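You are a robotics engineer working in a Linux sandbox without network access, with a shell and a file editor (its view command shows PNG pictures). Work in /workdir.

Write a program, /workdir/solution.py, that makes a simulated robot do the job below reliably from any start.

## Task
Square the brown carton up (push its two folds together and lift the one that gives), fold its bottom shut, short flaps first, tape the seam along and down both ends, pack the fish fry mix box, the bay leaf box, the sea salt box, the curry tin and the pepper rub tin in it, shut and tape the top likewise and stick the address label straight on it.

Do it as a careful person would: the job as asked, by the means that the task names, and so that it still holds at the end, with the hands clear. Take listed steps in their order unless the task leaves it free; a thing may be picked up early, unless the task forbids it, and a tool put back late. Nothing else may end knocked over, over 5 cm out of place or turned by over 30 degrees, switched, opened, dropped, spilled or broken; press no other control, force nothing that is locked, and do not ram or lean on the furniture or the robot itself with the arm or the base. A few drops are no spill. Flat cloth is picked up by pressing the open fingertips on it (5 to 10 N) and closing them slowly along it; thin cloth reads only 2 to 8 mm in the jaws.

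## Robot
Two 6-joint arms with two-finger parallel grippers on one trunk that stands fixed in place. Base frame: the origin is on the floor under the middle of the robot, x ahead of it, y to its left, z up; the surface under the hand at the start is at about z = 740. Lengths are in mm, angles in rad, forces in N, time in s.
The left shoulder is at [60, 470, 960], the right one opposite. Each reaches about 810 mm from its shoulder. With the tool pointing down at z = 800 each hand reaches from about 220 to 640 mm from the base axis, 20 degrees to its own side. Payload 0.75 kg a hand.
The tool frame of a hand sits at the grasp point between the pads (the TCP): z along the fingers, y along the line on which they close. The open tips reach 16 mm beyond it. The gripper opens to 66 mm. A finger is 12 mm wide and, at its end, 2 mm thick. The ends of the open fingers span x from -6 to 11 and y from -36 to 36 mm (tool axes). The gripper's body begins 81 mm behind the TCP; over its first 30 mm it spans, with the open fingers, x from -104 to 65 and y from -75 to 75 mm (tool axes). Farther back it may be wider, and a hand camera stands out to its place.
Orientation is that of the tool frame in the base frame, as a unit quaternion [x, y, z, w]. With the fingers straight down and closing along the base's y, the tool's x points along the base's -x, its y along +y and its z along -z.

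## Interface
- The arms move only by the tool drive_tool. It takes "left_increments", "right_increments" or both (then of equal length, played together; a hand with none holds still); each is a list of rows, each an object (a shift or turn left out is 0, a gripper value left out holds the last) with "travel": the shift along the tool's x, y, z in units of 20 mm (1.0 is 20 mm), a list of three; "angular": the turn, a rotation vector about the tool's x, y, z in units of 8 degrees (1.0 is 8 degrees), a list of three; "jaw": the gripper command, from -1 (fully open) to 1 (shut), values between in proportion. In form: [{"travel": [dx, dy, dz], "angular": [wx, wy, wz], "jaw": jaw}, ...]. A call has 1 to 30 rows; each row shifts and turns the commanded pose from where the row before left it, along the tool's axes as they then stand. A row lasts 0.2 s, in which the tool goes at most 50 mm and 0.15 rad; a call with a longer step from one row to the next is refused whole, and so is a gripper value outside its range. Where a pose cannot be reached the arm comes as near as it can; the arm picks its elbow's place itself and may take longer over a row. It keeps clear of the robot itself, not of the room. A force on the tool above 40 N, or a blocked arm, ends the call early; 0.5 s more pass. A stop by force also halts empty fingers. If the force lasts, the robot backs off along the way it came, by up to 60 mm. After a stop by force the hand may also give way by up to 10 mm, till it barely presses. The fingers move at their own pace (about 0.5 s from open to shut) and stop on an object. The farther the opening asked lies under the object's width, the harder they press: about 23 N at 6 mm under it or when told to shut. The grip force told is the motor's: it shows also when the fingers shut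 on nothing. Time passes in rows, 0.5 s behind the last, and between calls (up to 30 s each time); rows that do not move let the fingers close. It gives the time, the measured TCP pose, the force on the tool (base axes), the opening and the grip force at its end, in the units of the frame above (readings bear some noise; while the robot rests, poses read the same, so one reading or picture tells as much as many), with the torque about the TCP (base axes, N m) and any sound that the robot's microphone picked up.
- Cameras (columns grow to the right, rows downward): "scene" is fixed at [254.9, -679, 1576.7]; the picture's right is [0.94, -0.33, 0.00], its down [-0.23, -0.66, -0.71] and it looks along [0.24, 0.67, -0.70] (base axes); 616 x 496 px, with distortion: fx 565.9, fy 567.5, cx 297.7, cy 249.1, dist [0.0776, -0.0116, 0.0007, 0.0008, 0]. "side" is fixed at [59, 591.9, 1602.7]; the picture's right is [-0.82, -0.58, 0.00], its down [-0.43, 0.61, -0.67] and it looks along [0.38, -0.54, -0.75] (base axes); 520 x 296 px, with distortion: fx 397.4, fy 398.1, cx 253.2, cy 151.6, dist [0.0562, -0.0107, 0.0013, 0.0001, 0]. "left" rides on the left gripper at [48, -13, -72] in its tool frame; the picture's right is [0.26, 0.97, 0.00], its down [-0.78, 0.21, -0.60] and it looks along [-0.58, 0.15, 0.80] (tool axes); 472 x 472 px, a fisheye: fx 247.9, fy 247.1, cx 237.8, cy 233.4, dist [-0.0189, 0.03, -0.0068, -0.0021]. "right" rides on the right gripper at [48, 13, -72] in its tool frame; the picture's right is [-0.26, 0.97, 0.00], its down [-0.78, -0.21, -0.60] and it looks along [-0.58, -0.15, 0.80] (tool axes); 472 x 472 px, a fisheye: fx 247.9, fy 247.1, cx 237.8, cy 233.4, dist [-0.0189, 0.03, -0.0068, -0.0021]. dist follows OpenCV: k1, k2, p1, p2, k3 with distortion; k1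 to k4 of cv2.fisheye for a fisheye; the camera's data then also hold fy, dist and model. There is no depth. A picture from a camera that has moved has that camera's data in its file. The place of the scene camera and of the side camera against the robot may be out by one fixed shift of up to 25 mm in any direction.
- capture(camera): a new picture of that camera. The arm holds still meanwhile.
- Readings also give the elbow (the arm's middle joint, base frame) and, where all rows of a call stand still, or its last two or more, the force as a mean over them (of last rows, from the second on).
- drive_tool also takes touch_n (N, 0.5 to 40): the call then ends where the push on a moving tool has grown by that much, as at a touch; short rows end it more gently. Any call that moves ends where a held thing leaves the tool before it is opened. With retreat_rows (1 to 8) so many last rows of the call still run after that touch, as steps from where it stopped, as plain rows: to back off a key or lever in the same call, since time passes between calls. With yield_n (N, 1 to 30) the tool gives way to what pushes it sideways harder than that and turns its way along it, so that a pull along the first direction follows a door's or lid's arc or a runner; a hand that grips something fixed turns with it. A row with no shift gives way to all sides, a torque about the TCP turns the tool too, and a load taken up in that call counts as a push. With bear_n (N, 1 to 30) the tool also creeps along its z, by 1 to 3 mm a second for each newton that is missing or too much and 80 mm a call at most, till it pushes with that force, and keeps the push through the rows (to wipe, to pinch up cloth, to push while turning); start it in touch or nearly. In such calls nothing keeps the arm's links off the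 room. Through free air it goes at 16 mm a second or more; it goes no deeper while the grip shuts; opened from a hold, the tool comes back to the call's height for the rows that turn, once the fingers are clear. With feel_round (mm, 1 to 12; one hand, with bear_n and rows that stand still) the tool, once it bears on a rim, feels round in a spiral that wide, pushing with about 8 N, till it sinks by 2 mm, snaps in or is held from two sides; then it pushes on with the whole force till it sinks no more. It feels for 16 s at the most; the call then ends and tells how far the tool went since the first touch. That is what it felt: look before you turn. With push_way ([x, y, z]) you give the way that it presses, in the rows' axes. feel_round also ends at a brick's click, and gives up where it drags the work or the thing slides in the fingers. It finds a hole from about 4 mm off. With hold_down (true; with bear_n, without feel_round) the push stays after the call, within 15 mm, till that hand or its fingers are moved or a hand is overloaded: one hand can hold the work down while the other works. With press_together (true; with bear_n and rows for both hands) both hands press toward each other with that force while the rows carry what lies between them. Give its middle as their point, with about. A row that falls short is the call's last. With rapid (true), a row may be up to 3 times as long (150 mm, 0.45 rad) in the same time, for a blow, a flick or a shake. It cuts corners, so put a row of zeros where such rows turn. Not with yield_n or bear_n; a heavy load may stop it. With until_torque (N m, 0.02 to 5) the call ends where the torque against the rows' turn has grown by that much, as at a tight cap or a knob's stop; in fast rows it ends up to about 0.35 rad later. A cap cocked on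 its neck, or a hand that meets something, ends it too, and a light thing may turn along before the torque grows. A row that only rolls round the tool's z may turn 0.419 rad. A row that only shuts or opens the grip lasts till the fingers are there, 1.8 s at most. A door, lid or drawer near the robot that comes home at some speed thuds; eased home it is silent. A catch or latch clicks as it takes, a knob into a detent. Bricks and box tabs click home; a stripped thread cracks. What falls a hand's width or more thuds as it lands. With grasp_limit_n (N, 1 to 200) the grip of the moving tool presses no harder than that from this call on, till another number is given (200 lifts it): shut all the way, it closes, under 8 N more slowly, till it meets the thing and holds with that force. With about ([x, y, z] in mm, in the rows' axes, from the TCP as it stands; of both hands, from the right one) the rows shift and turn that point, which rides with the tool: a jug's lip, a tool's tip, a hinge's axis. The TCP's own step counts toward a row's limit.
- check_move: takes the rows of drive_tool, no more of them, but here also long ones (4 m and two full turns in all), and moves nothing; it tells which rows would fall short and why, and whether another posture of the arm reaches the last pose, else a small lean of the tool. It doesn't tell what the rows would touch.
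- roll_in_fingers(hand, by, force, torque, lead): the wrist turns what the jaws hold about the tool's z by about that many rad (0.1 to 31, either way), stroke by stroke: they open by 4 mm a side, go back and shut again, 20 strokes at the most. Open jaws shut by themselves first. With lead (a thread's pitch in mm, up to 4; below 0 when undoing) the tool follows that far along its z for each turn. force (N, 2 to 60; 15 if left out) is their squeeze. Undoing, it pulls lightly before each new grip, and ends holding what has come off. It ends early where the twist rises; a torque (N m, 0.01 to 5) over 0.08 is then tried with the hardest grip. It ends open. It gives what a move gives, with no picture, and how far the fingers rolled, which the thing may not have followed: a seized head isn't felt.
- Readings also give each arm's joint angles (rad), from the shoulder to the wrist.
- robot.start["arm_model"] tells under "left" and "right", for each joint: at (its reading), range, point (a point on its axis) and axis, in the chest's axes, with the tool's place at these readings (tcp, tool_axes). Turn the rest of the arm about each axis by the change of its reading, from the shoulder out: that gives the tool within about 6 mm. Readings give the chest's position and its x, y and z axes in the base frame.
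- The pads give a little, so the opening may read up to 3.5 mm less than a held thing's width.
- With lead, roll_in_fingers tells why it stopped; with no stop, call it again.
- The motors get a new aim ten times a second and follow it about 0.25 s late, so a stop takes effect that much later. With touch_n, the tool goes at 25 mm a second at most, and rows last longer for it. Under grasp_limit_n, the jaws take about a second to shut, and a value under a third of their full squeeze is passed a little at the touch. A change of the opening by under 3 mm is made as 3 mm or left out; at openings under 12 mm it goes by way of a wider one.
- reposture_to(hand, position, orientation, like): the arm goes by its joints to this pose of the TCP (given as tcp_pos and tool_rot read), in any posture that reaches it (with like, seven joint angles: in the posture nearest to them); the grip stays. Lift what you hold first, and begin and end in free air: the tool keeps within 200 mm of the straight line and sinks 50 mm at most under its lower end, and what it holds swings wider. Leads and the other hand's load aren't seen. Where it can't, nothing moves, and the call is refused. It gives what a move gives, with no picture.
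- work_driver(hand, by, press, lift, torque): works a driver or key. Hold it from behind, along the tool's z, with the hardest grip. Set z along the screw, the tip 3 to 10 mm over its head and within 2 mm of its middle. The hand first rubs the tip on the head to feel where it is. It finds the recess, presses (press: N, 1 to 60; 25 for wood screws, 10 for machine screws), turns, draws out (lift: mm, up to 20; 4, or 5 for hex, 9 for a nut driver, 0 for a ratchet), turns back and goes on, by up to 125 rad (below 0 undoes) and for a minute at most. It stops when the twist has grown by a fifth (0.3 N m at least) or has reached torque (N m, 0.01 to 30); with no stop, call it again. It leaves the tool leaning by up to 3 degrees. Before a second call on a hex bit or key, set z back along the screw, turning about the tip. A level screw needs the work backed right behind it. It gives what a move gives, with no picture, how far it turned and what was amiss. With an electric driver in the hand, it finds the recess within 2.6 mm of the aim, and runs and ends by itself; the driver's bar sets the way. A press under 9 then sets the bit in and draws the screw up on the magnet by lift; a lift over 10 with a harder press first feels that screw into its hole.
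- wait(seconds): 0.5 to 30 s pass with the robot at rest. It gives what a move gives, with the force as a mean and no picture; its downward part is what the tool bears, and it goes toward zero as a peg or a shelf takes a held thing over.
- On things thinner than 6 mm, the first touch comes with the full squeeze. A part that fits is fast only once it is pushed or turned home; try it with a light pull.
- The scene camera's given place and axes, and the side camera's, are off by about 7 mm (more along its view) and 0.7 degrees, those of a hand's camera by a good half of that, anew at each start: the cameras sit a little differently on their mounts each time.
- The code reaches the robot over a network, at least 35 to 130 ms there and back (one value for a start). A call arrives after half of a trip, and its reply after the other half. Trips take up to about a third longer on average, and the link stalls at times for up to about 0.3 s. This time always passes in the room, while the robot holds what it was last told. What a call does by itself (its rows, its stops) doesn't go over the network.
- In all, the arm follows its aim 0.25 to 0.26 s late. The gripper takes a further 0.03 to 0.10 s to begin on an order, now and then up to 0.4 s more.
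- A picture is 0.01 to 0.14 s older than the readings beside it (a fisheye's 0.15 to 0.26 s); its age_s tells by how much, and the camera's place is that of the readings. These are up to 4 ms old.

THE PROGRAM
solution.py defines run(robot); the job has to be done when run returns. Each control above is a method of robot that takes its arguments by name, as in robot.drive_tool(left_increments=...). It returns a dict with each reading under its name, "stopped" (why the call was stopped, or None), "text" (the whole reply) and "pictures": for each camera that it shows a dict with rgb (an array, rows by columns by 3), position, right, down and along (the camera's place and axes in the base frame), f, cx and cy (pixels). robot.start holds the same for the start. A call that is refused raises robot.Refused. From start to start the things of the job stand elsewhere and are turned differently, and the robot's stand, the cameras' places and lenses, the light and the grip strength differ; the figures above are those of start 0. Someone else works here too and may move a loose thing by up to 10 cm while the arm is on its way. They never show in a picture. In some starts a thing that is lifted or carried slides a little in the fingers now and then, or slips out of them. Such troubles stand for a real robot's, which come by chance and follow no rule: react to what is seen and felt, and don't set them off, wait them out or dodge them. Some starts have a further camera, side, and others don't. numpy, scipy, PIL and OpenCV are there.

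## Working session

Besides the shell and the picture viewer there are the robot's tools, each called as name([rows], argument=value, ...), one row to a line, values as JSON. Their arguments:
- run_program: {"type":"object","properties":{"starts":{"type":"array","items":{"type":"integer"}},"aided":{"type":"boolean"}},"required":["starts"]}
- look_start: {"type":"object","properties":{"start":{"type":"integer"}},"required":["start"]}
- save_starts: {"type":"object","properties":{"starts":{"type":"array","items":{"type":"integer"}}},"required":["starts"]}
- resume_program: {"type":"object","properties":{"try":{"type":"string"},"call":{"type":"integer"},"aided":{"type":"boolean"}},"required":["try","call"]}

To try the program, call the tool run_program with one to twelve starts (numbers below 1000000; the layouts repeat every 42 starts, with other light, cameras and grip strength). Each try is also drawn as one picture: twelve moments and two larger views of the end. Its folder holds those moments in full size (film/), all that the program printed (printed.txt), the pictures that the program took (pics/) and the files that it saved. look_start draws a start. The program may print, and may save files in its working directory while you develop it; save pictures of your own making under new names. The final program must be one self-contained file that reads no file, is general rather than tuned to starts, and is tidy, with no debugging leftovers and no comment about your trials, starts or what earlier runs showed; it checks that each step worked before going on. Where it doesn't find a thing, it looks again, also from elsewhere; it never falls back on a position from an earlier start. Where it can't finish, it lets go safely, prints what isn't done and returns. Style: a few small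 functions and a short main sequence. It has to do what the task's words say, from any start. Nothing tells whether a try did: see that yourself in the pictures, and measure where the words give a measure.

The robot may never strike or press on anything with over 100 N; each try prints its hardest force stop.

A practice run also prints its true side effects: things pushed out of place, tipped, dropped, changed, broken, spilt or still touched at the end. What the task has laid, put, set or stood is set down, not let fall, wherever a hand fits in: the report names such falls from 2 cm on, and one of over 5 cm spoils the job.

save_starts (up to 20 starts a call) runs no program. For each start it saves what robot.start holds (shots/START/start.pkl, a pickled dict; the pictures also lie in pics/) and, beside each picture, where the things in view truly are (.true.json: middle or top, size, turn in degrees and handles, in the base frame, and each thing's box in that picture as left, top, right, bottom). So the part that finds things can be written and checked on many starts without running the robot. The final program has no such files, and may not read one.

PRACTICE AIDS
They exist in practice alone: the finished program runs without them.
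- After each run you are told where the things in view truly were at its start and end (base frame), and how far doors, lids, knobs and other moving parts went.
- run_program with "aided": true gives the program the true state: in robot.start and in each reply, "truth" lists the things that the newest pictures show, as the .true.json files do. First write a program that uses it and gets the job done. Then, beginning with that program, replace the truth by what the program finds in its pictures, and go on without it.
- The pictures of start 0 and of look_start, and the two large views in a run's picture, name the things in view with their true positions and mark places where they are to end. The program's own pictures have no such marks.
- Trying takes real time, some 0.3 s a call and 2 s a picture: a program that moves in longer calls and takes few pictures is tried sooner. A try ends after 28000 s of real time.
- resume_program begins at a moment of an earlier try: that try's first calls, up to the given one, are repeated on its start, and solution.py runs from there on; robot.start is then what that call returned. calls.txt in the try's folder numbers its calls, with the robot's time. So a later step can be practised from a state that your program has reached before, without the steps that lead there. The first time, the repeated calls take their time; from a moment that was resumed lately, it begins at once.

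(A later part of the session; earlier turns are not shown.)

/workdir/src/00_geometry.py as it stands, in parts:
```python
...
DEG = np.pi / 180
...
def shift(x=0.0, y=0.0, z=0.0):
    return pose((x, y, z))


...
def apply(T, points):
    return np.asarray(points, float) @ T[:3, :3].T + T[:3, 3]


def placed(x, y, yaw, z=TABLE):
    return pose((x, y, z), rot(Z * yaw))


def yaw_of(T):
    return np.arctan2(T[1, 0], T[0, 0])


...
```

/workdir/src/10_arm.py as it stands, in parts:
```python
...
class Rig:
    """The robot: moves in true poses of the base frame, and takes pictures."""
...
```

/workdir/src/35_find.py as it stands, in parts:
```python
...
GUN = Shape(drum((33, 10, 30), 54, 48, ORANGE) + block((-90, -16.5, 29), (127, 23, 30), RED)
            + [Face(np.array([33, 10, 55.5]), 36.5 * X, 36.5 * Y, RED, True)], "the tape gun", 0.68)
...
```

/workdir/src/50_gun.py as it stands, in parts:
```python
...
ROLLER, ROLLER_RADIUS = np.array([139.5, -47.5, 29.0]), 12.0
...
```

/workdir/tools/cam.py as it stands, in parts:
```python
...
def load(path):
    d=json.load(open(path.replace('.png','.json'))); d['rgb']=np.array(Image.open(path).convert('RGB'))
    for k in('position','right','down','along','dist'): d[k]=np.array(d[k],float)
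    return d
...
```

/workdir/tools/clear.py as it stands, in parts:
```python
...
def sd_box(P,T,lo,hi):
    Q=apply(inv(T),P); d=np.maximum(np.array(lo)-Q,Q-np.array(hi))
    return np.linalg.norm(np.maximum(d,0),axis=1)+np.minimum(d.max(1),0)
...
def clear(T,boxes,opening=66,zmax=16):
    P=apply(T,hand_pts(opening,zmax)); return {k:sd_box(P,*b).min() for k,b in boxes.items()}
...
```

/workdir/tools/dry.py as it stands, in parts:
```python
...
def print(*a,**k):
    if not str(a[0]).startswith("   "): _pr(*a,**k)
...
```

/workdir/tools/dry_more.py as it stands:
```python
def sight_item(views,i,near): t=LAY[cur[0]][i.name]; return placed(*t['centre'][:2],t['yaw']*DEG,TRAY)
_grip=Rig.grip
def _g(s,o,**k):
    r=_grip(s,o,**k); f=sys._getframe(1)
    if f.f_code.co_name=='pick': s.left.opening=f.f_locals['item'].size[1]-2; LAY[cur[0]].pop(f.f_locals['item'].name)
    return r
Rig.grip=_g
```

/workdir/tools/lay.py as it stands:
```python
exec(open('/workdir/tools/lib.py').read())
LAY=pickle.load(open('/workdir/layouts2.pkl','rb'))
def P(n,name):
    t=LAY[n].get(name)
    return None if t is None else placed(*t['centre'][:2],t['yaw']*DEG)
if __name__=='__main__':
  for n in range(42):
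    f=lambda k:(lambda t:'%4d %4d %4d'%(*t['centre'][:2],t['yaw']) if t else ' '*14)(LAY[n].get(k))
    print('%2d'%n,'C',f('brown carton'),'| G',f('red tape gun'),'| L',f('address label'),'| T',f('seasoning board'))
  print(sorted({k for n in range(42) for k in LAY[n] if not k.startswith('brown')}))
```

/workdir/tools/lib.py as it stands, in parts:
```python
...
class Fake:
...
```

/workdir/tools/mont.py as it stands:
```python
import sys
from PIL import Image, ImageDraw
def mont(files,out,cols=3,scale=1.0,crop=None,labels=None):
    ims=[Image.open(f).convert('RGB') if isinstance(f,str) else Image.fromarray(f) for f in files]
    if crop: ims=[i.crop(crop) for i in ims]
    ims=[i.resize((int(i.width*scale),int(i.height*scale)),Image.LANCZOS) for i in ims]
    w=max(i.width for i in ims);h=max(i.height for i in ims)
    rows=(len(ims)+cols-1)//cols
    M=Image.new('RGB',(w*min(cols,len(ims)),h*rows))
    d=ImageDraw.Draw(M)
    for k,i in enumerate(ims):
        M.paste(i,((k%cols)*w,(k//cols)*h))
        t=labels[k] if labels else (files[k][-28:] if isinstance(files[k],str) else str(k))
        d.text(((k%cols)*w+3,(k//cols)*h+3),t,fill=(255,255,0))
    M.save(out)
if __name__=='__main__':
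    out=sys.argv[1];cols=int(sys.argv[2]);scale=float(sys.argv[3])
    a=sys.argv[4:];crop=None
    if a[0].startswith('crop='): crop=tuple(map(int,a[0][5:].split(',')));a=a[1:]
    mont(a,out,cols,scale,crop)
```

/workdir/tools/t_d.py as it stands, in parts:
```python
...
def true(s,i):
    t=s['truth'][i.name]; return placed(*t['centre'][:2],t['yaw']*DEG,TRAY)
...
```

```bash
cd /workdir && cat src/60_pack.py src/70_label.py src/90_main.py src/dev.py exp/all.py
```

```text
# ---------------------------------------------------------------- packing
# Item frame: origin in the middle of its foot, x along its long side. The gripper only just fits into the box, so it
# leans to reach the far end and tilts to reach the sides; an item is set down on an edge and then lies flat.

FLOOR, PACKING_SPOT = -44.5, placed(360, -38, 106 * DEG, TOP_UP)
Item = namedtuple("Item", "name size colour")
Slot = namedtuple("Slot", "x y offset lean tilt")
CURRY, PEPPER = Item("curry tin", (53, 53, 40), ORANGE), Item("pepper rub tin", (53, 53, 40), RED)
BAY, SALT = Item("bay leaf box", (70, 50, 30), GREEN), Item("sea salt box", (70, 45, 35), BLUE)
FISH = Item("fish fry mix box", (115, 55, 40), YELLOW)
ITEMS, TINS = (BAY, FISH, SALT, CURRY, PEPPER), (CURRY, PEPPER)
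SLOTS = (Slot(-76, -50, 0, 34, 24), Slot(-10, -54, 0, 13, 24), Slot(66, -51, -22, -4, 24),
         Slot(-48, 42, 14, 19, 19), Slot(62, 42, -16, 0, 19))
HAND_OUTLINE = np.array([(x, side * y, z) for side in (1, -1) for x, y, z in (
    (4, 37, 16), (4, 42, -6), (4, 52, -25), (-30, 76, -77), (25, 76, -77), (-30, 76, -106), (25, 76, -106),
    (65, 25, -62), (65, 25, -111), (-104, 28, -90), (-104, 28, -132), (0, 30, -200))])


def item_shape(item):
    if item in TINS:
        return Shape(drum(19.5 * Z, 25.8, 39, item.colour), f"the {item.name}", 0.45, turned=False)
    band = [Face(np.array([0, 20.5, 40.2]), 57.5 * X, 7 * Y, RED)] if item is FISH else []
    return Shape(block(item.size[2] / 2 * Z, item.size, item.colour) + band, f"the {item.name}", 0.45)


def sight_item(views, item, others):
    """The best fit of an item on patches of its colour and size that lie among, but not on, the others, or None."""
    grid = np.stack(np.meshgrid(np.arange(200, 820, 4.0), np.arange(60, 640, 4.0), TRAY + item.size[2] - 8), -1)[:, :, 0]
    seen = sum(sample(view.likeness(item.colour) * view.tones[..., 3], view.project(grid)) for view in views)
    radius, shape = np.sqrt(item.size[0] * item.size[1]) / 8, item_shape(item)
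    response = cv2.GaussianBlur(seen, (0, 0), 0.5 * radius) - 1.3 * cv2.GaussianBlur(seen, (0, 0), 1.5 * radius)
    middle = np.mean([T[:2, 3] for T in others.values()] + [(510, 330)], axis=0)
    response *= np.exp(-(np.linalg.norm(grid[..., :2] - middle, axis=-1) / 270) ** 4)
    for other, T in others.items():
        response *= (abs(apply(inv(T), grid)[..., :2]) > np.add(other.size[:2], 24) / 2).any(-1)
    peaks = (response == cv2.dilate(response, np.ones((15, 15)))) & (response >= 0.4 * response.max())
    fits = [match(views, shape, placed(x, y, yaw * DEG, TRAY), (10, 10, 0, 0, 0, 25 * shape.turned))
            for x, y, _ in grid[peaks][np.argsort(-response[peaks])[:3]] for yaw in range(0, 360, 90 if shape.turned else 360)]
    place, quality = max(fits, key=lambda fit: fit[1], default=(None, 0))
    return place if quality > shape.least else None


def find_items(rig, items, places):
    """Add the places of those items that are not among `places` yet."""
    views = []
    for x, y in (340, 330), (450, 300), (400, 200), (420, 450):
        if all(item in places for item in items):
            return
        views += views_from(rig, {rig.left: gaze(np.array([x, y, 1130.0]), (1.7 * x - 150, y, TRAY), np.pi, 0.2)}).values()
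        for item in [item for item in items if item not in places and len(views) > 1]:
            place = sight_item(views, item, places)
            if place is not None:
                places[item] = place
    missing = [item.name for item in items if item not in places]
    if missing:
        raise Failed("not found: " + ", ".join(missing))


def item_grip(item, slot):
    along = (-np.sin(slot.lean * DEG), 0, -np.cos(slot.lean * DEG))
    return tool(np.array([slot.offset, 0, item.size[2] - 12]), along, -Y, (4, 0, 10))


def room_round(T, obstacles):
    """How far the open hand stays from obstacles, each given by the place of its foot and its size."""
    return min((abs(apply(inv(place) @ T, HAND_OUTLINE)) - np.multiply(size, (0.5, 0.5, 1))).max(1).min()
               for place, size in obstacles)


def picking_grip(arm, item, place, slot, obstacles):
    """The grip nearest to the slot's that is within reach, and the turn about the item at which it is taken."""
    def grip(yaw, lean, tilt):
        hold = item_grip(item, slot._replace(lean=slot.lean + lean))
        return turn(Z, yaw * DEG), shift(z=-0.3 * abs(tilt)) @ turn(X, tilt * DEG, (item.size[2] - 14) * Z) @ hold

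    def merit(option):
        poses = [place @ np.matmul(*grip(*option)) @ shift(z=z) for z in (0, -45, -90)]
        ease = min(min(arm.slack(T), 0.1 + 0.02 * room_round(T, obstacles)) for T in poses)
        return min(ease, 0.2) + 0.01 * ease - 0.002 * abs(option[1]) - 0.004 * abs(option[2])

    return grip(*max(product(range(0, 360, 15 if item in TINS else 180), (0, -12, 12), (0, -8, 8, -15, 15, -22, 22)), key=merit))


def pick(rig, item, guess, slot, obstacles):
    """Take an item and lift it. Returns the tool's pose in the item's frame."""
    arm = rig.left
    yaw, hold = picking_grip(arm, item, guess, slot, obstacles)
    goal = close_in(rig, arm, item_shape(item), guess, yaw @ hold @ shift(z=-90), yaw @ hold @ shift(z=-35)) @ yaw @ hold
    rig.move({arm: goal}, 60)
    rig.settle({arm: goal}, 2)
    rig.grip({arm: 0})
    if not -7 < arm.opening - item.size[1] < 9:
        raise Failed(f"the {item.name} is not in the hand")
    rig.move({arm: [shift(z=50) @ goal, shift(z=70) @ goal @ shift(z=-50)]}, 100)
    return hold


def over_slot(item, slot, height, inward=0.0):
    """Tool pose in the box frame that holds an item over its slot."""
    side, rise = np.sign(slot.y), max(height - 135, 0)
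    T = shift(slot.x + 0.3 * rise, slot.y - side * inward, FLOOR + height)
    return T @ turn(X, side * slot.tilt * DEG, (0, -side * item.size[1] / 2, 0)) @ turn(Y, 0.1 * rise * DEG) @ item_grip(item, slot)


def lower_in(rig, box, item, slot, hold):
    """Lower the held item to the floor of the box. The gripper's rail enters one end after the other, with a sidestep."""
    def down(height, inward=0.0):
        return {arm: box @ shift(-slid[0], 0, -slid[2]) @ over_slot(item, slot, height, inward)}

    arm, middle = rig.left, item.size[2] / 2 * Z
    hold = held(rig, arm, item_shape(item), hold, (4, 2, 4, 5, 6, 2))
    slid = apply(item_grip(item, slot) @ inv(hold), middle) - middle
    mouth = 143 + slid[2] - apply(over_slot(item, slot, 0), (25, -75 * np.sign(slot.y), -77))[2]
    rig.move(down(150, 8))
    rig.settle(down(150, 8), 2.5)
    check_still(rig, box_shape(box, OPEN), box, [rig.right])
    for height, inward in (mouth + 65, 2), (mouth + 30, 0), (mouth + 3, 10), (mouth - 22, 10), (max(mouth - 45, 15), 5):
        rig.move(down(height, inward), 80)
        print("   low", round(height), (arm.pose - down(height, inward)[arm])[:3, 3].round())
        if (arm.pose - down(height, inward)[arm])[2, 3] > 28:
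            raise Failed(f"the {item.name} does not go into the box")
    for force in 7, 10:
        rig.move(down(-22), 25, touch_n=force)
        print("   set", apply(inv(box), arm.pose[:3, 3]) - apply(inv(box), down(0)[arm][:3, 3]), arm.force)
        if (arm.pose - down(0)[arm])[2, 3] < 8:
            return


def set_in(rig, box, item, slot, hold):
    """Set the held item down in its slot. Where that fails, take it back to where it was lifted."""
    arm, lifted = rig.left, rig.left.goal
    beside = pose((380, 240, 1020), (box @ over_slot(item, slot, 230))[:3, :3])
    rig.swing({arm: beside})
    rig.swing({arm: box @ over_slot(item, slot, 230)})
    try:
        if not arm.holding:
            raise Failed(f"the {item.name} has left the hand")
        lower_in(rig, box, item, slot, hold)
        rig.grip({arm: min(arm.opening + 14, 66)})
    finally:
        way = [box @ over_slot(item, slot, height) for height in (100, 150, 230)]
        rig.move({arm: [T for T in way[:2] if T[2, 3] > arm.pose[2, 3]] + way[2:]}, 100)
        if arm.holding:
            rig.swing({arm: beside})
            rig.swing({arm: lifted})


def pack_next(rig, job):
    """Pack one more item. The farther tin goes first, as its slot's grip leans most."""
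    box, slot = place_box(rig, job, PACKING_SPOT, OPEN), SLOTS[len(ITEMS) - len(job.unpacked)]
    find_items(rig, job.unpacked, job.places)
    tins = sorted(set(TINS) & set(job.unpacked), key=lambda tin: -np.linalg.norm(job.places[tin][:3, 3] - rig.left.shoulder))
    item = (tins or job.unpacked)[0]
    guess = job.places.pop(item)
    obstacles = [(T, other.size) for other, T in job.places.items()] + [(box, (256, 186, 140))]
    set_in(rig, box, item, slot, pick(rig, item, guess, slot, obstacles))
    job.unpacked.remove(item)


# ---------------------------------------------------------------- the label
# Label frame: origin on the table under its middle, y from the end that overhangs the feeder to the other.

FEEDER, PINCH = 75.0, -39.0
LABEL = Shape([Face(FEEDER * Z, 38 * X, 57 * Y, WHITE)], "the address label", 0.55)
ON_BOX = placed(0, 43, -90 * DEG, 52.5 - FEEDER)


def pinching(label, grip, back=0.0, up=0.0, pitch=42.0):
    """Tool pose that holds the label's end, drawn back and up from a label's place."""
    return label @ shift(0, PINCH - back, FEEDER + up) @ turn(X, -pitch * DEG) @ grip


def label_grip(arm, label, place):
    """The grip that is easiest on the wrist both at the feeder and on the box."""
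    def ease(grip):
        poses = [pinching(label, grip, *step) for step in ((0, 0), (70, 80), (130, 60), (130, 200))]
        return min(arm.slack(T) for T in poses + [pinching(place, grip, *step, 27) for step in ((-22, 85), (0, 10), (60, 60))])

    grips = [tool(np.zeros(3), heading((90 + swivel) * DEG), side * Z, (4, 0, 16))
             for swivel in range(-40, 41, 10) for side in (1, -1)]
    return max(grips, key=lambda grip: min(ease(grip), 0.35) + 0.2 * grip[1, 2])


def peel_label(rig, guess, place):
    """Pinch the label's free end and draw it off the feeder. Returns the grip."""
    arm = rig.right
    label = find(rig, LABEL, guess, [arm])
    grip = label_grip(arm, label, place)
    label = close_in(rig, arm, LABEL, label, pinching(np.eye(4), grip, 70, 80), pinching(np.eye(4), grip, 32, 2), 36, 60)
    rig.move({arm: pinching(label, grip)}, 40)
    rig.settle({arm: pinching(label, grip)}, 1)
    rig.grip({arm: 0})
    rig.move({arm: [pinching(label, grip, *step) for step in ((5, 14), (40, 22), (80, 30), (130, 60))]}, 60)
    rig.move({arm: pinching(label, grip, 130, 200)})
    return grip


def lay_label(rig, job, grip):
    """Lay the hanging label far end first, and draw the lower finger out from under its near end."""
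    def at(back, up):
        return pinching(job.box @ ON_BOX, grip, back, up, 27)

    arm = rig.right
    rig.swing({arm: at(-22, 130)})
    seen = lying([rig.look(rig.left)], box_shape(job.box, SHUT), job.box)
    if seen is not None and not near(seen, job.box, 15, 6):
        job.box = seen
    rig.move({arm: [at(-22, 130), at(-22, 85)]})
    rig.settle({arm: at(-22, 85)}, 1.5)
    rig.move({arm: [at(-22, 62), at(-10, 40), at(-2, 20), at(-2, 12)]}, 40)
    rig.move({arm: [at(-2, 15), at(0, 20)]}, 12, {arm: 20})
    rig.move({arm: [at(15, 21), at(35, 26), at(60, 70)]}, 40)


def rub_down(rig, box):
    """Press the label on along its middle."""
    def dab(x, up, force):
        return arm.pressing(box @ fingertips(np.array([x, 43, 52.5 + up]), unit(Y - X), 55 * DEG, Z), -force * Z)

    arm = rig.right
    rig.swing({arm: dab(40, 90, 0)}, {arm: 0})
    for x in 40, 0, -40:
        rig.move({arm: [dab(x, 20, 0), dab(x, 0, 2), dab(x, 0, 8), dab(x, 0, 8), dab(x, 22, 0)]}, 60)
    rig.lift(100, arm)


def stick_label(rig, job):
    box = place_box(rig, job, taping_spot(job), SHUT)
    lay_label(rig, job, peel_label(rig, job.label, box @ ON_BOX))
    rub_down(rig, job.box)
    job.label = find(rig, LABEL, job.box @ ON_BOX, rig.arms)


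def check_label(rig, job):
    if not near(find(rig, LABEL, job.label, rig.arms), find_box(rig, job.box, SHUT) @ ON_BOX, 20, 7):
        raise Failed("the label is not straight on the box")


# ---------------------------------------------------------------- the job
# Each step begins by looking, so that it can be begun again after a trouble.

def look_round(rig, job):
    job.flat = calibrate(rig, find_flat(rig, placed(400, -100, -90 * DEG)))
    front = apply(job.flat, (-85, 0, 0))[:2]
    job.spot = np.array([np.clip(front[0] + 70, 365, 415), -100])
    job.label = placed(*front + (260, -395), -88 * DEG)
    job.gun = find(rig, GUN, placed(*front + (18, -400), 0), [rig.right])
    job.parking = parking_place(rig.right, job.flat, job.gun)


def taping_spot(job):
    return placed(min(job.spot[0], 400), -125 if job.box[2, 3] > TOP_UP else -100, 143 * DEG, job.box[2, 3])


def square_up(rig, job):
    job.flat = find_flat(rig, job.flat)
    place_gun(rig, job, parking_place(rig.right, job.flat, job.gun))
    line = find_flat(rig, job.flat) @ shift(y=GRIP_LINE)
    crack_open(rig, line)
    stand_up(rig, line, placed(*job.spot, -90 * DEG))
    job.folding_spot = placed(*job.spot, 95 * DEG, BOTTOM_UP)
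    job.box = find_box(rig, job.folding_spot, OPEN)


def crease(rig, job):
    prefold(rig, place_box(rig, job, job.folding_spot, OPEN))


def fold(rig, job):
    fold_flaps(rig, place_box(rig, job, job.folding_spot, CREASED))
    job.box = check_flaps(rig, job.box, FOLDED, 15, rig.arms)


def tape(rig, job):
    place_gun(rig, job, job.parking)
    shut_long_flaps(rig, place_box(rig, job, taping_spot(job), FOLDED))
    job.box = check_flaps(rig, job.box, SHUT, 48, [rig.right])
    taping = Taping(rig, job.box, take_gun(rig, job.gun))
    try:
        tape_seam(rig, job.box, taping)
    finally:
        taping.leave()
        rig.lift(120, rig.left)
        lay_gun(rig, taping.hold, job.parking)
    job.box = check_flaps(rig, job.box, SHUT, 48, rig.arms)


def turn_over(rig, job):
    job.box = roll_over(rig, place_box(rig, job, taping_spot(job), SHUT), job.spot + (0, 20))
    job.folding_spot = PACKING_SPOT


def put_gun_back(rig, job):
    for home in job.gun_places[:1]:
        place_gun(rig, job, home)


STEPS = (("looking round", look_round),
         ("squaring the carton up", square_up),
         ("folding the short bottom flaps", crease),
         ("folding the long bottom flaps", fold),
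         ("taping the bottom", tape),
         ("turning the carton over", turn_over),
         *((f"packing item {k + 1}", pack_next) for k in range(len(ITEMS))),
         ("folding the short top flaps", crease),
         ("folding the long top flaps", fold),
         ("taping the top", tape),
         ("sticking the label on", stick_label),
         ("putting the tape gun back", put_gun_back),
         ("checking the label", check_label))


def attempt(rig, job, name, step):
    for _ in range(5):
        try:
            step(rig, job)
            return True
        except Failed as trouble:
            print(f"Trouble in {name}: {trouble}")
            rig.back_off()
    return False


def run(robot):
    rig, job = Rig(robot), SimpleNamespace(gun_places=[], unpacked=list(ITEMS), places={})
    for k, (name, step) in enumerate(STEPS):
        if not attempt(rig, job, name, step):
            print("Not done:", ", ".join(name for name, _ in STEPS[k:]))
            return
    print("The carton is packed, taped and labelled.")

# ---- DEV HARNESS
import pickle, base64, time, traceback
np.set_printoptions(precision=1, suppress=True, linewidth=200)
class Tap:
    def __init__(s, robot, n0=0, offset=np.zeros(3)):
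        s.offset=offset; s.r=robot; s.n=n0; s.start=robot.start; s.Refused=robot.Refused; s.truth={}; s.t=robot.start.get('time_s'); s.keep(robot.start); s.log=[]
    def keep(s, rep):
        s.now={t['name']:{k:(np.round(np.add(v,s.offset),1).tolist() if k in('centre','pivot','handles','top') and len(v) else v) for k,v in t.items()} for t in rep.get('truth',[])}
        s.truth.update(s.now); s.t=rep.get('time_s',s.t)
    def __getattr__(s, name):
        def f(**kw):
            rep=getattr(s.r,name)(**kw); s.n+=1; s.keep(rep)
            s.log.append((s.n,name,{k:v for k,v in rep.items() if k not in('pictures','text')}))
            if rep.get('stopped') and 'as was asked' not in rep['stopped']: print('  [%d] STOPPED'%s.n, rep['stopped'][:75])
            extra=[l for l in rep.get('text','').split('\n') if l and not l.startswith(('time_s','left_','right_','chest','taken','left joints','right joints','stopped','stops so far')+(() if globals().get('HEAR') else ('heard: rip',)))]
            if extra: print('  [%d]'%s.n, ' | '.join(extra)[:260])
            return rep
        return f
def save(rig, job, tag=''):
    st=dict(arms={a.name:{k:v for k,v in a.__dict__.items()} for a in rig.arms}, rig={k:v for k,v in rig.__dict__.items() if k not in('robot','reply','left','right','arms')}, job={k:([tuple(i) for i in v] if k=='unpacked' else {tuple(i):T for i,T in v.items()} if k=='places' else v) for k,v in job.__dict__.items()}, truth=rig.robot.truth, offset=rig.robot.offset)
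    pickle.dump(st,open('state_%d.pkl'%rig.robot.n,'wb')); print('== CHECKPOINT',tag,'call',rig.robot.n,'t',rig.robot.t)
def Bag(): return SimpleNamespace(gun_places=[], unpacked=list(ITEMS), places={})
_play=Rig.play; SLACK={}
def _p(s,aims,*a,**k):
    import sys
    f=sys._getframe(1)
    while f.f_code.co_name in('move','swing','settle','grip','lift','go'): f=f.f_back
    for arm,way in aims.items():
        key=f.f_code.co_name+arm.name[0].upper(); v=(round(float(min(arm.slack(T) for T in way)),2),s.robot.n); SLACK[key]=min(v,SLACK.get(key,v))
    return _play(s,aims,*a,**k)
Rig.play=_p
def boot(robot):
    if STATE is None: return Rig(Tap(robot)), (Job() if 'Job' in globals() else Bag())
    st=pickle.loads(base64.b64decode(STATE)); tap=Tap(robot,CALL0,st['offset']); tap.truth={**st['truth'],**tap.truth}
    rig=object.__new__(Rig); rig.robot=tap; rig.reply=robot.start; rig.sounds=[]
    for n in('left','right'):
        a=object.__new__(Arm); a.shut=False; a.__dict__.update(st['arms'][n]); setattr(rig,n,a)
    rig.arms=(rig.left,rig.right); rig.__dict__.update(st['rig']); job=Job() if 'Job' in globals() else Bag(); job.__dict__.update(st['job'])
    job.unpacked=[Item(*i) for i in job.unpacked]; job.places={Item(*i):T for i,T in job.places.items()}
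    return rig, job
def true_place(rig,name):
    t=rig.robot.truth[name]; return placed(*t['centre'][:2],t['yaw']*DEG)
def tell(rig,tag=''):
    T=rig.robot.now; c=T.get('brown carton',{})
    ab=lambda n:''.join(w[0] for w in n.split()[2:]).upper()
    print('[%d] %s'%(rig.robot.n,tag),'C',c.get('centre'),c.get('yaw'),c.get('tilt'),' '.join('%s=%d'%(ab(n),t['now']) for n,t in sorted(T.items()) if 'now' in t and n.startswith('brown') and abs(t['now'])>=1),
          '| L',rig.left.pose[:3,3].round().astype(int),rig.left.force.round().astype(int),round(rig.left.opening),'R',rig.right.pose[:3,3].round().astype(int),rig.right.force.round().astype(int),round(rig.right.opening))
def snap(rig,*cams):
    return [rig.robot.capture(camera=c) for c in (cams or ('scene',))]
def run(robot):
    import contextlib
    with open('out.txt','w',1) as f, contextlib.redirect_stdout(f):
        rig,job=boot(robot); RIG.append(rig)
        try: experiment(rig,job)
        except Exception: flaps(rig,'FAILED'); print('\n'.join(l for l in traceback.format_exc().split('\n')[3:] if not l.startswith('    ')).replace('File "','').replace('solution.py",','')[-600:])
        save(rig,job,'end'); import resource; print('   rss',resource.getrusage(0).ru_maxrss//1000,'cpu',round(time.process_time())); print('min slack',{k:v for k,v in SLACK.items() if v[0]<0.15})
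    pickle.dump(rig.robot.log,open('log.pkl','wb'))
def flaps(rig,t=''):
    T=rig.robot.now; c=T.get('brown carton',{})
    ab=lambda n:''.join(w[0] for w in n.split()[2:]).upper()
    print(rig.robot.n,t,'C',c.get('centre'),c.get('yaw'),c.get('tilt'),' '.join('%s=%.0f'%(ab(n),v['now']) for n,v in sorted(T.items()) if 'now' in v and n.startswith('brown') and abs(v['now'])>=1 and ab(n) not in('BW','RW')))
def track(rig,box,fn,goals,t='',**kw):
    w=path(goals); print('    slack',[round(float(min(a.slack(T) for T in w[a])),2) for a in w],end=' ')
    rig.move(w,**kw); flaps(rig,t)
def true_box(rig,guess):
    T=rig.robot.now; up='bottom' if guess[2,3]>830 else 'top'; P={}; A=[]; c=[]
    for w in('front','back','left','right'):
        t=T.get('brown carton %s %s flap'%(w,up))
        if t:
            p=np.array(t['pivot'],float); P[w]=p; long=w in('front','back'); a=unit(np.array(t['axis'])*(1,1,0)); n=np.cross(Z,a); n*=np.sign(n@(p-guess[:3,3]))
            c.append(p-n*(87 if long else 122))
            a=a if long else n
            A+=[a*np.sign(a@guess[:3,0])]*(100 if long else 1)
    if not A: print('   no flap in truth',list(T)); return guess
    m=np.mean(c,0)
    for u,v in(('left','right'),('front','back')):
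        if u in P and v in P: m=(P[u]+P[v])/2
    a=np.mean(A,0); return placed(m[0],m[1],np.arctan2(a[1],a[0]),guess[2,3])
def true_hold(rig,H):
    """tool pose in the gun frame, from truth"""
    g=rig.robot.now.get('red tape gun'); R=rig.right
    if not g: print('   no gun in truth'); return H
    Ge=R.pose@inv(H); c=apply(inv(Ge),g['centre']); h=apply(inv(Ge),g['handles'][0])
    a,b=unit([94.2,16.6,0]),unit(c-h); Q=rot(unit(np.cross(a,b)+1e-9)*np.arccos(np.clip(a@b,-1,1)))
    return inv(pose(c-Q@(29*Z),Q))@H
def keep(rig,tag,views,**more):
    with open('shots.pkls','ab') as f: pickle.dump(dict(tag=tag,n=rig.robot.n,views=[{k:x for k,x in v.__dict__.items() if k not in('tones','colours')} for v in views],truth=dict(rig.robot.now),**more),f)
_look0=Rig.look
def _l(s,arm):
    v=_look0(s,arm); v.opening=arm.opening; return v
Rig.look=_l
_sight=sight_item
def sight_item(views,item,around):
    QUAL.clear(); T=_sight(views,item,around); rig=RIG[0]; t=rig.robot.truth.get(item.name); keep(rig,'sight',views,item=tuple(item),others={tuple(k):v for k,v in around.items()},found=T,true=t)
    if t and (T is None or np.linalg.norm(T[:2,3]-t['centre'][:2])>15): print('! sight',rig.robot.n,item.name,T is not None and fmt(T),t['centre'],QUAL)
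    return T
def fmt(T): return '(%.0f %.0f %.0f)'%(T[0,3],T[1,3],yaw_of(T)/DEG)
_cal=calibrate
def calibrate(rig,flat):
    F=_cal(rig,flat); t=rig.robot.truth.get('brown carton')
    if t: rig.robot.offset=np.r_[apply(F,(-85,0,0))[:2]-t['centre'][:2],0]; print('offset',rig.robot.offset,'yaw',round(yaw_of(F)/DEG-t['yaw'],1),'first guess off',(flat-F)[:2,3])
    return F
def true_item(rig,i):
    t=rig.robot.truth[i.name]; return placed(*t['centre'][:2],t['yaw']*DEG,t['centre'][2]-i.size[2]/2)
def packed(rig,box):
    print('   packed',[(i.name[:4],apply(inv(box),t['centre']).round().astype(int).tolist(),round(wrap(t['yaw']*DEG-yaw_of(box),np.pi)/DEG),t['tilt']) for i in ITEMS for t in[rig.robot.now.get(i.name)] if t and abs(apply(inv(box),t['centre'])[:2]).max()<125])
RIG=[]; QUAL=[]
_match=match
def match(*a,**k):
    r=_match(*a,**k); QUAL.append(round(float(r[1]),2)); return r
_lying=lying
def lying(views,shape,guess):
    rig=RIG[0]; QUAL.clear(); T=_lying(views,shape,guess); name=shape.name[4:]; t=rig.robot.now.get({'tape gun':'red tape gun'}.get(name,name)); B=None
    if name=='box' and rig.robot.now: B=true_box(rig,guess)
    elif t: B=placed(*t['centre'][:2],t['yaw']*DEG)
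    keep(rig,name,views,guess=guess,found=T,true=B)
    text='%s %s->%s q%s'%(name,fmt(guess),T is not None and fmt(T),QUAL)+(' err %s'%np.r_[(T-B)[:2,3],wrap(yaw_of(T)-yaw_of(B),np.pi)/DEG*(name[-3:]!='tin')].round().astype(int) if T is not None and B is not None else '')
    if name=='box':
        flaps(rig,text)
        if T is not None and guess[2,3]<830 and abs(yaw_of(T)/DEG-106)<12: packed(rig,T)
    else: print(rig.robot.n,text)
    return T
_held=held
def held(rig,arm,shape,hold,spread):
    _look=Rig.look; got=[]
    def look(s,c): got.append(_look(s,c)); return got[-1]
    Rig.look=look; QUAL.clear(); H=_held(rig,arm,shape,hold,spread); Rig.look=_look; keep(rig,'held '+shape.name[4:],got,guess=hold,found=H,tool=arm.pose)
    d=hold@inv(H); p=ROLLER if shape is GUN else 20*Z
    if shape is not GUN or np.abs(apply(d,p)-p).max()>6: print(rig.robot.n,'held',shape.name[4:],'moved',(apply(d,p)-p).round().astype(int),(rotvec(d)/DEG).round().astype(int),QUAL)
    return H
def steps(rig,job,first,last):
    for k,(name,step) in list(enumerate(STEPS))[first:last+1]:
        if not attempt(rig,job,name,step): raise Failed(name)
        save(rig,job,'%d %s'%(k,name))
_back=Rig.back_off
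def _b(s):
    import sys
    tb=traceback.extract_tb(sys.exc_info()[2]); flaps(s,'! in '+'>'.join(f.name for f in tb[1:] if f.name not in('_p','play','move'))); snap(s); _back(s)
Rig.back_off=_b
_still=check_still
def check_still(rig,shape,place,arms):
    _look=Rig.look; got=[]
    def look(s,c): got.append(_look(s,c)); return got[-1]
    Rig.look=look
    try: _still(rig,shape,place,arms)
    finally: Rig.look=_look; keep(rig,'still '+shape.name[4:],got,guess=place)
def trace_taping():
    _go=Taping.go
    def go(s,*p,**k):
        n=s.rig.sounds.count('rip'); _go(s,*p,**k); rig=s.rig; Ht=true_hold(rig,s.hold); G=inv(s.box)@s.arm.pose@inv(Ht); q=p[-1]; c=rig.robot.now.get('brown carton',{})
        print(rig.robot.n,np.round(q[:3]).astype(int),'F%d'%(np.abs(q[3]).max() if len(q)>3 else 0),'true',apply(G,ROLLER).round().astype(int),'rot',(rotvec(s.hold@inv(Ht))/DEG).round().astype(int)[1:],'sl %.1f'%s.arm.slack(s.goal(*q)),'RIP' if s.rig.sounds.count('rip')>n else '')
    Taping.go=go
def experiment(rig,job):
    steps(rig,job,0,99)
```

```bash
cd /workdir && cat tools/dry.py | head -70; cat tools/lib.py; ls shots/0 shots/0/pics; python3 -c "
import json,glob
d=json.load(open(sorted(glob.glob('shots/0/pics/*scene*.true.json'))[0]))
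for t in (d if isinstance(d,list) else d.get('things',d)): print(t)
" | cut -c1-260
```

```text
import os; os.environ['OMP_NUM_THREADS']=os.environ['OPENBLAS_NUM_THREADS']='1'
# dry run over all layouts: slack per function
import sys,io,contextlib
exec(open('/workdir/tools/lay.py').read().split("if __name__")[0]); exec(open('/workdir/tools/clear.py').read())
class Dry:
    Refused=RuntimeError
    def __init__(s,n): s.start=Fake(n).start; s.n=0; s.t=0
def Bag(): return SimpleNamespace(gun_places=[], unpacked=list(ITEMS), places={})
SL={}; HIT={}; WHY={}; HP=hand_pts(66)[::5]; cur=[0]; KO={}
def play(s,aims,openings=None,**o):
    f=sys._getframe(1)
    while f.f_code.co_name in('move','swing','settle','grip','lift','go','<lambda>','views_from','looks','find','find_box','close_in','reach_box'): f=f.f_back
    for arm,way in aims.items():
        key=f.f_code.co_name+':%d'%f.f_lineno+arm.name[0].upper(); qs=[arm.solve(T) for T in [arm.aim]+way]
        v=min(arm.slack(T) for T in way)
        if all(q is not None for q in qs) and np.abs(np.diff(qs,axis=0)).max()>.6: v=min(v,-0.5)
        if v<0.15:
            q=arm.solve(min(way,key=arm.slack)); WHY[key,cur[0]]='far' if q is None else ['-1','-2','-3','-4','-5','-6','+1','+2','+3','+4','+5','+6','elb','wr'][np.argmin(np.r_[q-LOW,HIGH-q,q[2]-.4,q[4]-.2])]
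        SL.setdefault(key,{}); SL[key][cur[0]]=min(v,SL[key].get(cur[0],9))
        c=min(min(np.maximum(p[:,0]-172,p[:,2]-836).min(),p[p.shape[0]//2:,2].min()-740) for p in [apply(T,HP) for T in way[::2]])
        KO.setdefault(key,{}); KO[key][cur[0]]=min(c,KO[key].get(cur[0],999))
        for nm,t in LAY[cur[0]].items():
            if (nm.endswith(('box','tin','board','tray')) and not key.startswith(('pick',)) and not key.startswith('_g:4L')) or nm=='address label' and 'label' not in key:
                h=np.array(t['size'])/2; O=placed(*t['centre'][:2],t['yaw']*DEG,t['centre'][2]); lo,hi=(-h,h) if nm!='address label' else ((-66,-57,-75),(66,105,0))
                for T in way[::2]+way[-1:]:
                    if np.linalg.norm((T-O)[:3,3])<380:
                        c=sd_box(apply(T,HP),O,lo,hi).min()
                        if c<10: HIT.setdefault(key,{}); HIT[key][cur[0],nm[:6]]=min(round(c),HIT[key].get((cur[0],nm[:6]),99))
        if BOX[0] and sys._getframe(1).f_code.co_name=='swing':
            Q=hand_pts(max(arm.opening,22))[::4]
            if key.startswith('set_in') and arm.name=='left': Q=np.vstack([Q,apply(inv(item_grip(f.f_locals['item'],f.f_locals['slot'])),item_shape(f.f_locals['item']).points[::4])])
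            if key.startswith(('tape_seam','lay_gun')) and arm.name=='right': Q=np.vstack([Q,apply(inv(WORK_GRIP),np.vstack([GUN.points[::9],ROLLER+(0,0,29),ROLLER-(0,0,29)]))])
            c=min(sd_box(apply(T,Q),*b).min() for T in way for b in BOX[0].values())
            if c<12: HIT.setdefault(key,{}); HIT[key][cur[0],'BOX']=min(round(c),HIT[key].get((cur[0],'BOX'),99))
        arm.aim=arm.read=way[-1]; arm.q=qs[-1] if qs[-1] is not None else arm.q
        if openings and arm in openings: arm.opening=max(openings[arm],22); arm.shut=openings[arm]==0
    s.robot.t+=0.2*len(way)+0.7
    s.sounds+=['rip','snap']
    if 'touch_n' in o: arm.aim=arm.read=shift(z=15)@arm.aim
    return 'touch_n' in o
Rig.play=play; Rig.note=lambda s,r:None; Rig.rest=lambda s:None; Rig.look=lambda s,c:None; Dry.wait=lambda s,**k:None
BOX=[None]
def lying(views,shape,g):
    n=shape.name[4:]
    if n=='tape gun' and not hasattr(lying,'seen'): lying.seen=1; return g@placed(*np.random.uniform(-40,40,2),np.random.uniform(-25,25)*DEG,0)
    if n=='address label' and abs(g[2,3]-740)<1: return P(cur[0],n)
    return g
_find_box=find_box
def find_box(rig,g,fl,arms=None):
    BOX[0]=carton_boxes(g,fl[:2],fl[2:],85*(g[2,3]>830)); return _find_box(rig,g,fl,arms)
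def find_flat(rig,g):
    next(looks(rig,g[:3,3],rig.arms)); return P(cur[0],'brown carton')@shift(85)
def calibrate(rig,f): return f
def check_still(*a): pass
def check_flaps(rig,g,fl,r,arms): return find_box(rig,g,fl,arms)
def held(rig,arm,shape,H,spread): return H
def fold_span(rig): return 403
_pr=print
def print(*a,**k):
    if not str(a[0]).startswith("   "): _pr(*a,**k)
for _f in glob.glob('/workdir/tools/dry_more.py'): exec(open(_f).read())
N=[int(a) for a in sys.argv[1:]] or [n for n in range(42) if n!=18]
ERR={}
def one(n):
    cur[0]=n; np.random.seed(n); rig=Rig(Dry(n)); job=Bag()
    try:
        for name,step in STEPS: step(rig,job)
    except Failed as e: ERR.setdefault(name,[]).append((n,str(e)[4:]))
    return SL,KO,HIT,WHY,ERR,rig.robot.t
import multiprocessing as mp
import os; os.environ["OMP_NUM_THREADS"]=os.environ["OPENBLAS_NUM_THREADS"]="1"
import glob,json,pickle,sys
from PIL import Image
sys.path.insert(0,'/workdir/tools')
from mont import mont
for _f in sorted(glob.glob('/workdir/src/[0-9]*.py')): exec(compile(open(_f).read(),_f,'exec'))
np.set_printoptions(precision=2,suppress=True,linewidth=200)
class Fake:
    def __init__(s,n=0): s.start=pickle.load(open(f'/workdir/shots/{n}/start.pkl','rb'))
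def loadpic(path):
    d=json.load(open(path.replace('.png','.json'))); d['rgb']=np.array(Image.open(path).convert('RGB')); return d
def asview(d):
    T=d.get('given',d['T'])
    class A: read=d['read']; q=d['q']; opening=d['opening']; terms=np.zeros(6); corrected=staticmethod(lambda r,q:r)
    v=View(dict(rgb=d['rgb'],position=T[:3,3],right=T[:3,0],down=T[:3,1],along=T[:3,2],f=d['focal'][0],fy=d['focal'][1],cx=d['centre'][0],cy=d['centre'][1],dist=d['dist']),A)
    v.tool=d['tool']; v.T=d['T']; return v
def records(d):
    if os.path.exists(d+'/shots.pkl'): yield from pickle.load(open(d+'/shots.pkl','rb'))
    elif os.path.exists(d+'/shots.pkls'):
        with open(d+'/shots.pkls','rb') as f:
            while True:
                try: yield pickle.load(f)
                except (EOFError,pickle.UnpicklingError): return
def shots(pat,tag,ok=lambda s:True):
    for d in sorted(glob.glob('/workdir/runs/'+pat)):
        for s in records(d):
            if s['tag']==tag and ok(s): s=dict(s); s['run']=d.split('/')[-1].replace('_start','/')+':%d'%s['n']; s['views']=[asview(v) for v in s['views']]; yield s
def overlay(v,shape,place,zoom=2,crop=True,mask=True,col=(0,255,255)):
    im=v.rgb.copy()
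    if mask: im[v.tones[...,3]<.5]=(im[v.tones[...,3]<.5]*0.6+(60,0,60)).astype(np.uint8)
    im=cv2.resize(im,None,fx=zoom,fy=zoom,interpolation=cv2.INTER_CUBIC); P=np.vstack([shape.probes(v,place,0)[0].mean(0) for _ in range(2)]); px=(v.project(apply(place,P))+.5)*zoom-.5
    for p in px: cv2.circle(im,(int(round(p[0])),int(round(p[1]))),1,col,-1)
    if crop and len(px):
        c=(px.min(0)+px.max(0))/2; h=int(max(np.ptp(px,axis=0).max()/2*1.15,30)); im=cv2.resize(cv2.getRectSubPix(im,(2*h,2*h),tuple(map(float,c))),(360,360),interpolation=cv2.INTER_AREA if h>180 else cv2.INTER_NEAREST)
    return im
def err(T,true,per=2*np.pi): return np.r_[(T-true)[:2,3],wrap(yaw_of(T)-yaw_of(true),per)/DEG].round(1)
def rect(v,o,ex,ey,w,h,res=1.0,gain=1.0,step=None):
    U,V=np.meshgrid((np.arange(int(w/res))-w/res/2)*res,(np.arange(int(h/res))-h/res/2)*res)
    m=v.project(np.array(o,float)+U[...,None]*np.array(ex,float)+V[...,None]*np.array(ey,float)).astype(np.float32)
    im=cv2.remap(v.rgb,m[...,0],m[...,1],cv2.INTER_CUBIC); im=(255*(im/255.)**(1/gain)).astype(np.uint8)
    if step:
        H,W=im.shape[:2]; o=im.copy()
        for k in range(-60,61):
            x=int(W/2+k*step/res);y=int(H/2+k*step/res); c=(0,255,255) if k%5==0 else (255,255,255)
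            cv2.line(o,(x,0),(x,H),c,1);cv2.line(o,(0,y),(W,y),c,1)
        im=cv2.addWeighted(im,.7,o,.3,0)
    return im
def newest(): 
    return sorted(glob.glob('/workdir/runs/*'))[-1]
shots/0:
pics
start.pkl

shots/0/pics:
000_left.json
000_left.png
000_left.true.json
000_right.json
000_right.png
000_right.true.json
000_scene.json
000_scene.png
000_scene.true.json
000_side.json
000_side.png
000_side.true.json
{'name': 'brown carton', 'centre': [369.0, -12.0, 742.0], 'size': [240.0, 101.0, 4.0], 'yaw': -65.0, 'tilt': 0, 'foot_top_z': [740.0, 743.0]}
{'name': 'fish fry mix box', 'centre': [594.0, 417.0, 772.0], 'size': [115.0, 55.0, 40.0], 'yaw': -20.0, 'tilt': 0, 'foot_top_z': [752.0, 792.0], 'box': [255, 138, 303, 165]}
{'name': 'brown carton inside', 'top': [329.0, -30.0, 828.0], 'size': [228.0, 158.0], 'yaw': -65.0}
{'name': 'bay leaf box', 'centre': [510.0, 344.0, 767.0], 'size': [70.0, 50.0, 30.0], 'yaw': -20.0, 'tilt': 0, 'foot_top_z': [752.0, 782.0], 'box': [240, 166, 270, 190]}
{'name': 'sea salt box', 'centre': [568.0, 217.0, 769.0], 'size': [70.0, 45.0, 35.0], 'yaw': -20.0, 'tilt': 0, 'foot_top_z': [752.0, 787.0], 'box': [280, 192, 312, 217]}
{'name': 'curry tin', 'centre': [607.0, 304.0, 772.0], 'size': [53.0, 53.0, 40.0], 'yaw': -23.0, 'tilt': 0, 'foot_top_z': [752.0, 792.0], 'box': [288, 164, 312, 191]}
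{'name': 'pepper rub tin', 'centre': [471.0, 258.0, 772.0], 'size': [53.0, 53.0, 40.0], 'yaw': -23.0, 'tilt': 0, 'foot_top_z': [752.0, 792.0], 'box': [236, 188, 260, 217]}
{'name': 'address label', 'centre': [654.0, -401.0, 815.0], 'size': [76.0, 114.0, 0.0], 'yaw': -87.0, 'tilt': 0, 'foot_top_z': [814.0, 816.0], 'box': [449, 396, 553, 474]}
{'name': 'brown carton front bottom flap', 'centre': [284.0, -51.0, 742.0], 'handles': [[236.0, -30.0, 742.0]], 'moves': 'turns', 'axis': [-0.42, 0.91, 0.0], 'pivot': [323.0, -33.0, 742.0], 'now': 0.0, 'shut_open': [90.0, 0.0], 'box': [137, 317, 230, 401]}
{'name': 'brown carton left bottom flap', 'centre': [273.0, -17.0, 749.0], 'handles': [[253.0, -57.0, 750.0]], 'moves': 'turns', 'axis': [0.42, -0.91, 0.03], 'pivot': [312.0, 1.0, 749.0], 'now': 0.0, 'shut_open': [90.0, 0.0], 'box': [139, 291, 232, 370]}
{'name': 'brown carton left wall', 'centre': [355.0, 20.0, 749.0], 'moves': 'turns', 'axis': [-0.91, -0.42, 0.0], 'pivot': [390.0, -57.0, 750.0], 'now': 2.0, 'shut_open': [90.0, 0.0], 'box': [176, 266, 273, 341]}
{'name': 'brown carton back wall', 'centre': [440.0, -166.0, 752.0], 'moves': 'turns', 'axis': [-0.91, -0.42, 0.0], 'pivot': [490.0, -276.0, 750.0], 'now': 178.0, 'shut_open': [90.0, 0.0], 'box': [231, 310, 375, 435]}
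{'name': 'brown carton back bottom flap', 'centre': [355.0, -205.0, 752.0], 'handles': [[339.0, -255.0, 752.0]], 'moves': 'turns', 'axis': [0.42, -0.91, 0.0], 'pivot': [394.0, -187.0, 752.0], 'now': 0.0, 'shut_open': [90.0, 0.0], 'box': [192, 343, 329, 473]}
{'name': 'brown carton left top flap', 'centre': [437.0, 57.0, 749.0], 'handles': [[468.0, 72.0, 749.0]], 'moves': 'turns', 'axis': [-0.42, 0.91, -0.03], 'pivot': [397.0, 40.0, 749.0], 'now': 0.0, 'shut_open': [90.0, 0.0], 'box': [217, 246, 305, 310]}
{'name': 'brown carton front top flap', 'centre': [455.0, 27.0, 742.0], 'handles': [[486.0, 42.0, 742.0]], 'moves': 'turns', 'axis': [0.42, -0.91, 0.0], 'pivot': [415.0, 9.0, 742.0], 'now': 0.0, 'shut_open': [90.0, 0.0], 'box': [251, 247, 306, 310]}
{'name': 'brown carton right bottom flap', 'centre': [373.0, -236.0, 745.0], 'handles': [[330.0, -225.0, 744.0]], 'moves': 'turns', 'axis': [-0.42, 0.91, -0.03], 'pivot': [412.0, -218.0, 745.0], 'now': -0.0, 'shut_open': [90.0, 0.0], 'box': [290, 434, 330, 472
```

```bash
cd /workdir && cat tools/lay.py | head -30; cat > /tmp/pk.py <<'E'
exec(open('/workdir/tools/lay.py').read().split("if __name__")[0]); exec(open('/workdir/tools/clear.py').read())
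rig=Rig(Fake(0))
pts=np.vstack([GUN.points[::3],[ROLLER+(12,0,0),ROLLER+(0,-12,0),(153,-40,29),(140,0,29),(100,40,29)]])
for n in range(42):
    try:
        L=P(n,'address label'); G=P(n,'red tape gun'); F=P(n,'brown carton')@shift(85)
    except Exception as e: print(n,'missing',e); continue
    out=[]
    for xm in 388,405,425:
        x,y=np.clip(G[0,3],xm,470),min(-465,apply(F,(205,0,0))[1]-150)
        T=placed(x,y,np.arctan2(y+470,x-150)-36*DEG)
        out.append(round(sd_box(apply(T,pts),L,(-60,-33,-5),(60,85,80)).min()))
    print(n,'gun',G[:2,3].round(),round(yaw_of(G)/DEG),'label',L[:2,3].round(),'y',round(y),'home clr',round(sd_box(apply(G,pts),L,(-60,-33,-5),(60,85,80)).min()),out)
E
python3 /tmp/pk.py
```

```text
exec(open('/workdir/tools/lib.py').read())
LAY=pickle.load(open('/workdir/layouts2.pkl','rb'))
def P(n,name):
    t=LAY[n].get(name)
    return None if t is None else placed(*t['centre'][:2],t['yaw']*DEG)
if __name__=='__main__':
  for n in range(42):
    f=lambda k:(lambda t:'%4d %4d %4d'%(*t['centre'][:2],t['yaw']) if t else ' '*14)(LAY[n].get(k))
    print('%2d'%n,'C',f('brown carton'),'| G',f('red tape gun'),'| L',f('address label'),'| T',f('seasoning board'))
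  print(sorted({k for n in range(42) for k in LAY[n] if not k.startswith('brown')}))Traceback (most recent call last):
  File "/tmp/pk.py", line 10, in <module>
    x,y=np.clip(G[0,3],xm,470),min(-465,apply(F,(205,0,0))[1]-150)
                ~^^^^^
TypeError: 'NoneType' object is not subscriptable
```

```bash
cd /workdir && sed -i "s/    except Exception as e: print(n,'missing',e); continue/    except Exception as e: print(n,'missing',e); continue\n    if G is None or L is None: print(n,'none',G is None,L is None); continue/" /tmp/pk.py && python3 /tmp/pk.py
```

```text
0 none True False
1 none True False
2 none True False
3 none True False
4 none True False
5 none True False
6 none True False
7 none True False
8 none True False
9 none True False
10 none True False
11 none True False
12 none True False
13 none True False
14 none True False
15 none True False
16 none True False
17 none True False
18 missing matmul: Input operand 0 does not have enough dimensions (has 0, gufunc core with signature (n?,k),(k,m?)->(n?,m?) requires 1)
19 none True False
20 none True False
21 none True False
22 none True False
23 none True False
24 none True False
25 none True False
26 none True False
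27 none True False
28 none True False
29 none True False
30 none True False
31 none True False
32 none True False
33 none True False
34 none True False
35 none True False
36 none True False
37 none True False
38 none True False
39 gun [ 459. -300.] -10 label [ 702. -354.] y -465 home clr 51 [121, 121, 121]
40 none True False
41 none True False
```

```bash
cd /workdir && cat > /tmp/pk.py <<'E'
exec(open('/workdir/tools/lay.py').read().split("if __name__")[0]); exec(open('/workdir/tools/clear.py').read())
rig=Rig(Fake(0))
pts=np.vstack([GUN.points[::3],[ROLLER+(12,0,0),ROLLER+(0,-12,0),(153,-40,29),(140,0,29),(100,40,29)]])
for n in range(42):
    try:
        L=P(n,'address label'); F=P(n,'brown carton')@shift(85)
    except Exception as e: print(n,'missing'); continue
    out=[]
    for xm in 388,405,425,445:
        x,y=xm,min(-465,apply(F,(205,0,0))[1]-150)
        T=placed(x,y,np.arctan2(y+470,x-150)-36*DEG)
        out.append(round(sd_box(apply(T,pts),L,(-85,-33,-5),(35,85,80)).min()))
    if L[0,3]<640: print(n,'label',L[:2,3].round(),round(yaw_of(L)/DEG),'front',(F@shift(-85))[:2,3].round(),'y',round(y),out)
E
python3 /tmp/pk.py; grep -h "red tape gun" -r runs/09[89]*/*.txt | head -20 | cut -c1-200
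```

```text
12 label [ 603. -293.] -76 front [295.  97.] y -465 [158, 146, 132, 119]
13 label [ 639. -480.] -90 front [395. -95.] y -535 [140, 123, 103, 83]
14 label [ 639. -380.] -90 front [419. -30.] y -470 [139, 126, 109, 90]
15 label [ 587. -461.] -91 front [341. -77.] y -517 [87, 71, 51, 32]
18 missing
21 label [ 575. -504.] -94 front [ 371. -119.] y -549 [74, 58, 38, 20]
23 label [ 639. -430.] -90 front [395. -45.] y -485 [127, 111, 94, 78]
27 label [ 639. -430.] -90 front [395. -45.] y -485 [127, 111, 94, 78]
30 label [ 639. -380.] -90 front [395.   5.] y -465 [135, 122, 106, 88]
32 label [ 639. -430.] -90 front [395. -45.] y -485 [127, 111, 94, 78]
33 label [ 629. -320.] -93 front [407.  74.] y -465 [158, 144, 130, 115]
37 label [ 639. -330.] -90 front [395.  55.] y -465 [162, 147, 131, 115]
38 label [ 589. -380.] -90 front [345.   5.] y -465 [94, 79, 61, 45]
```

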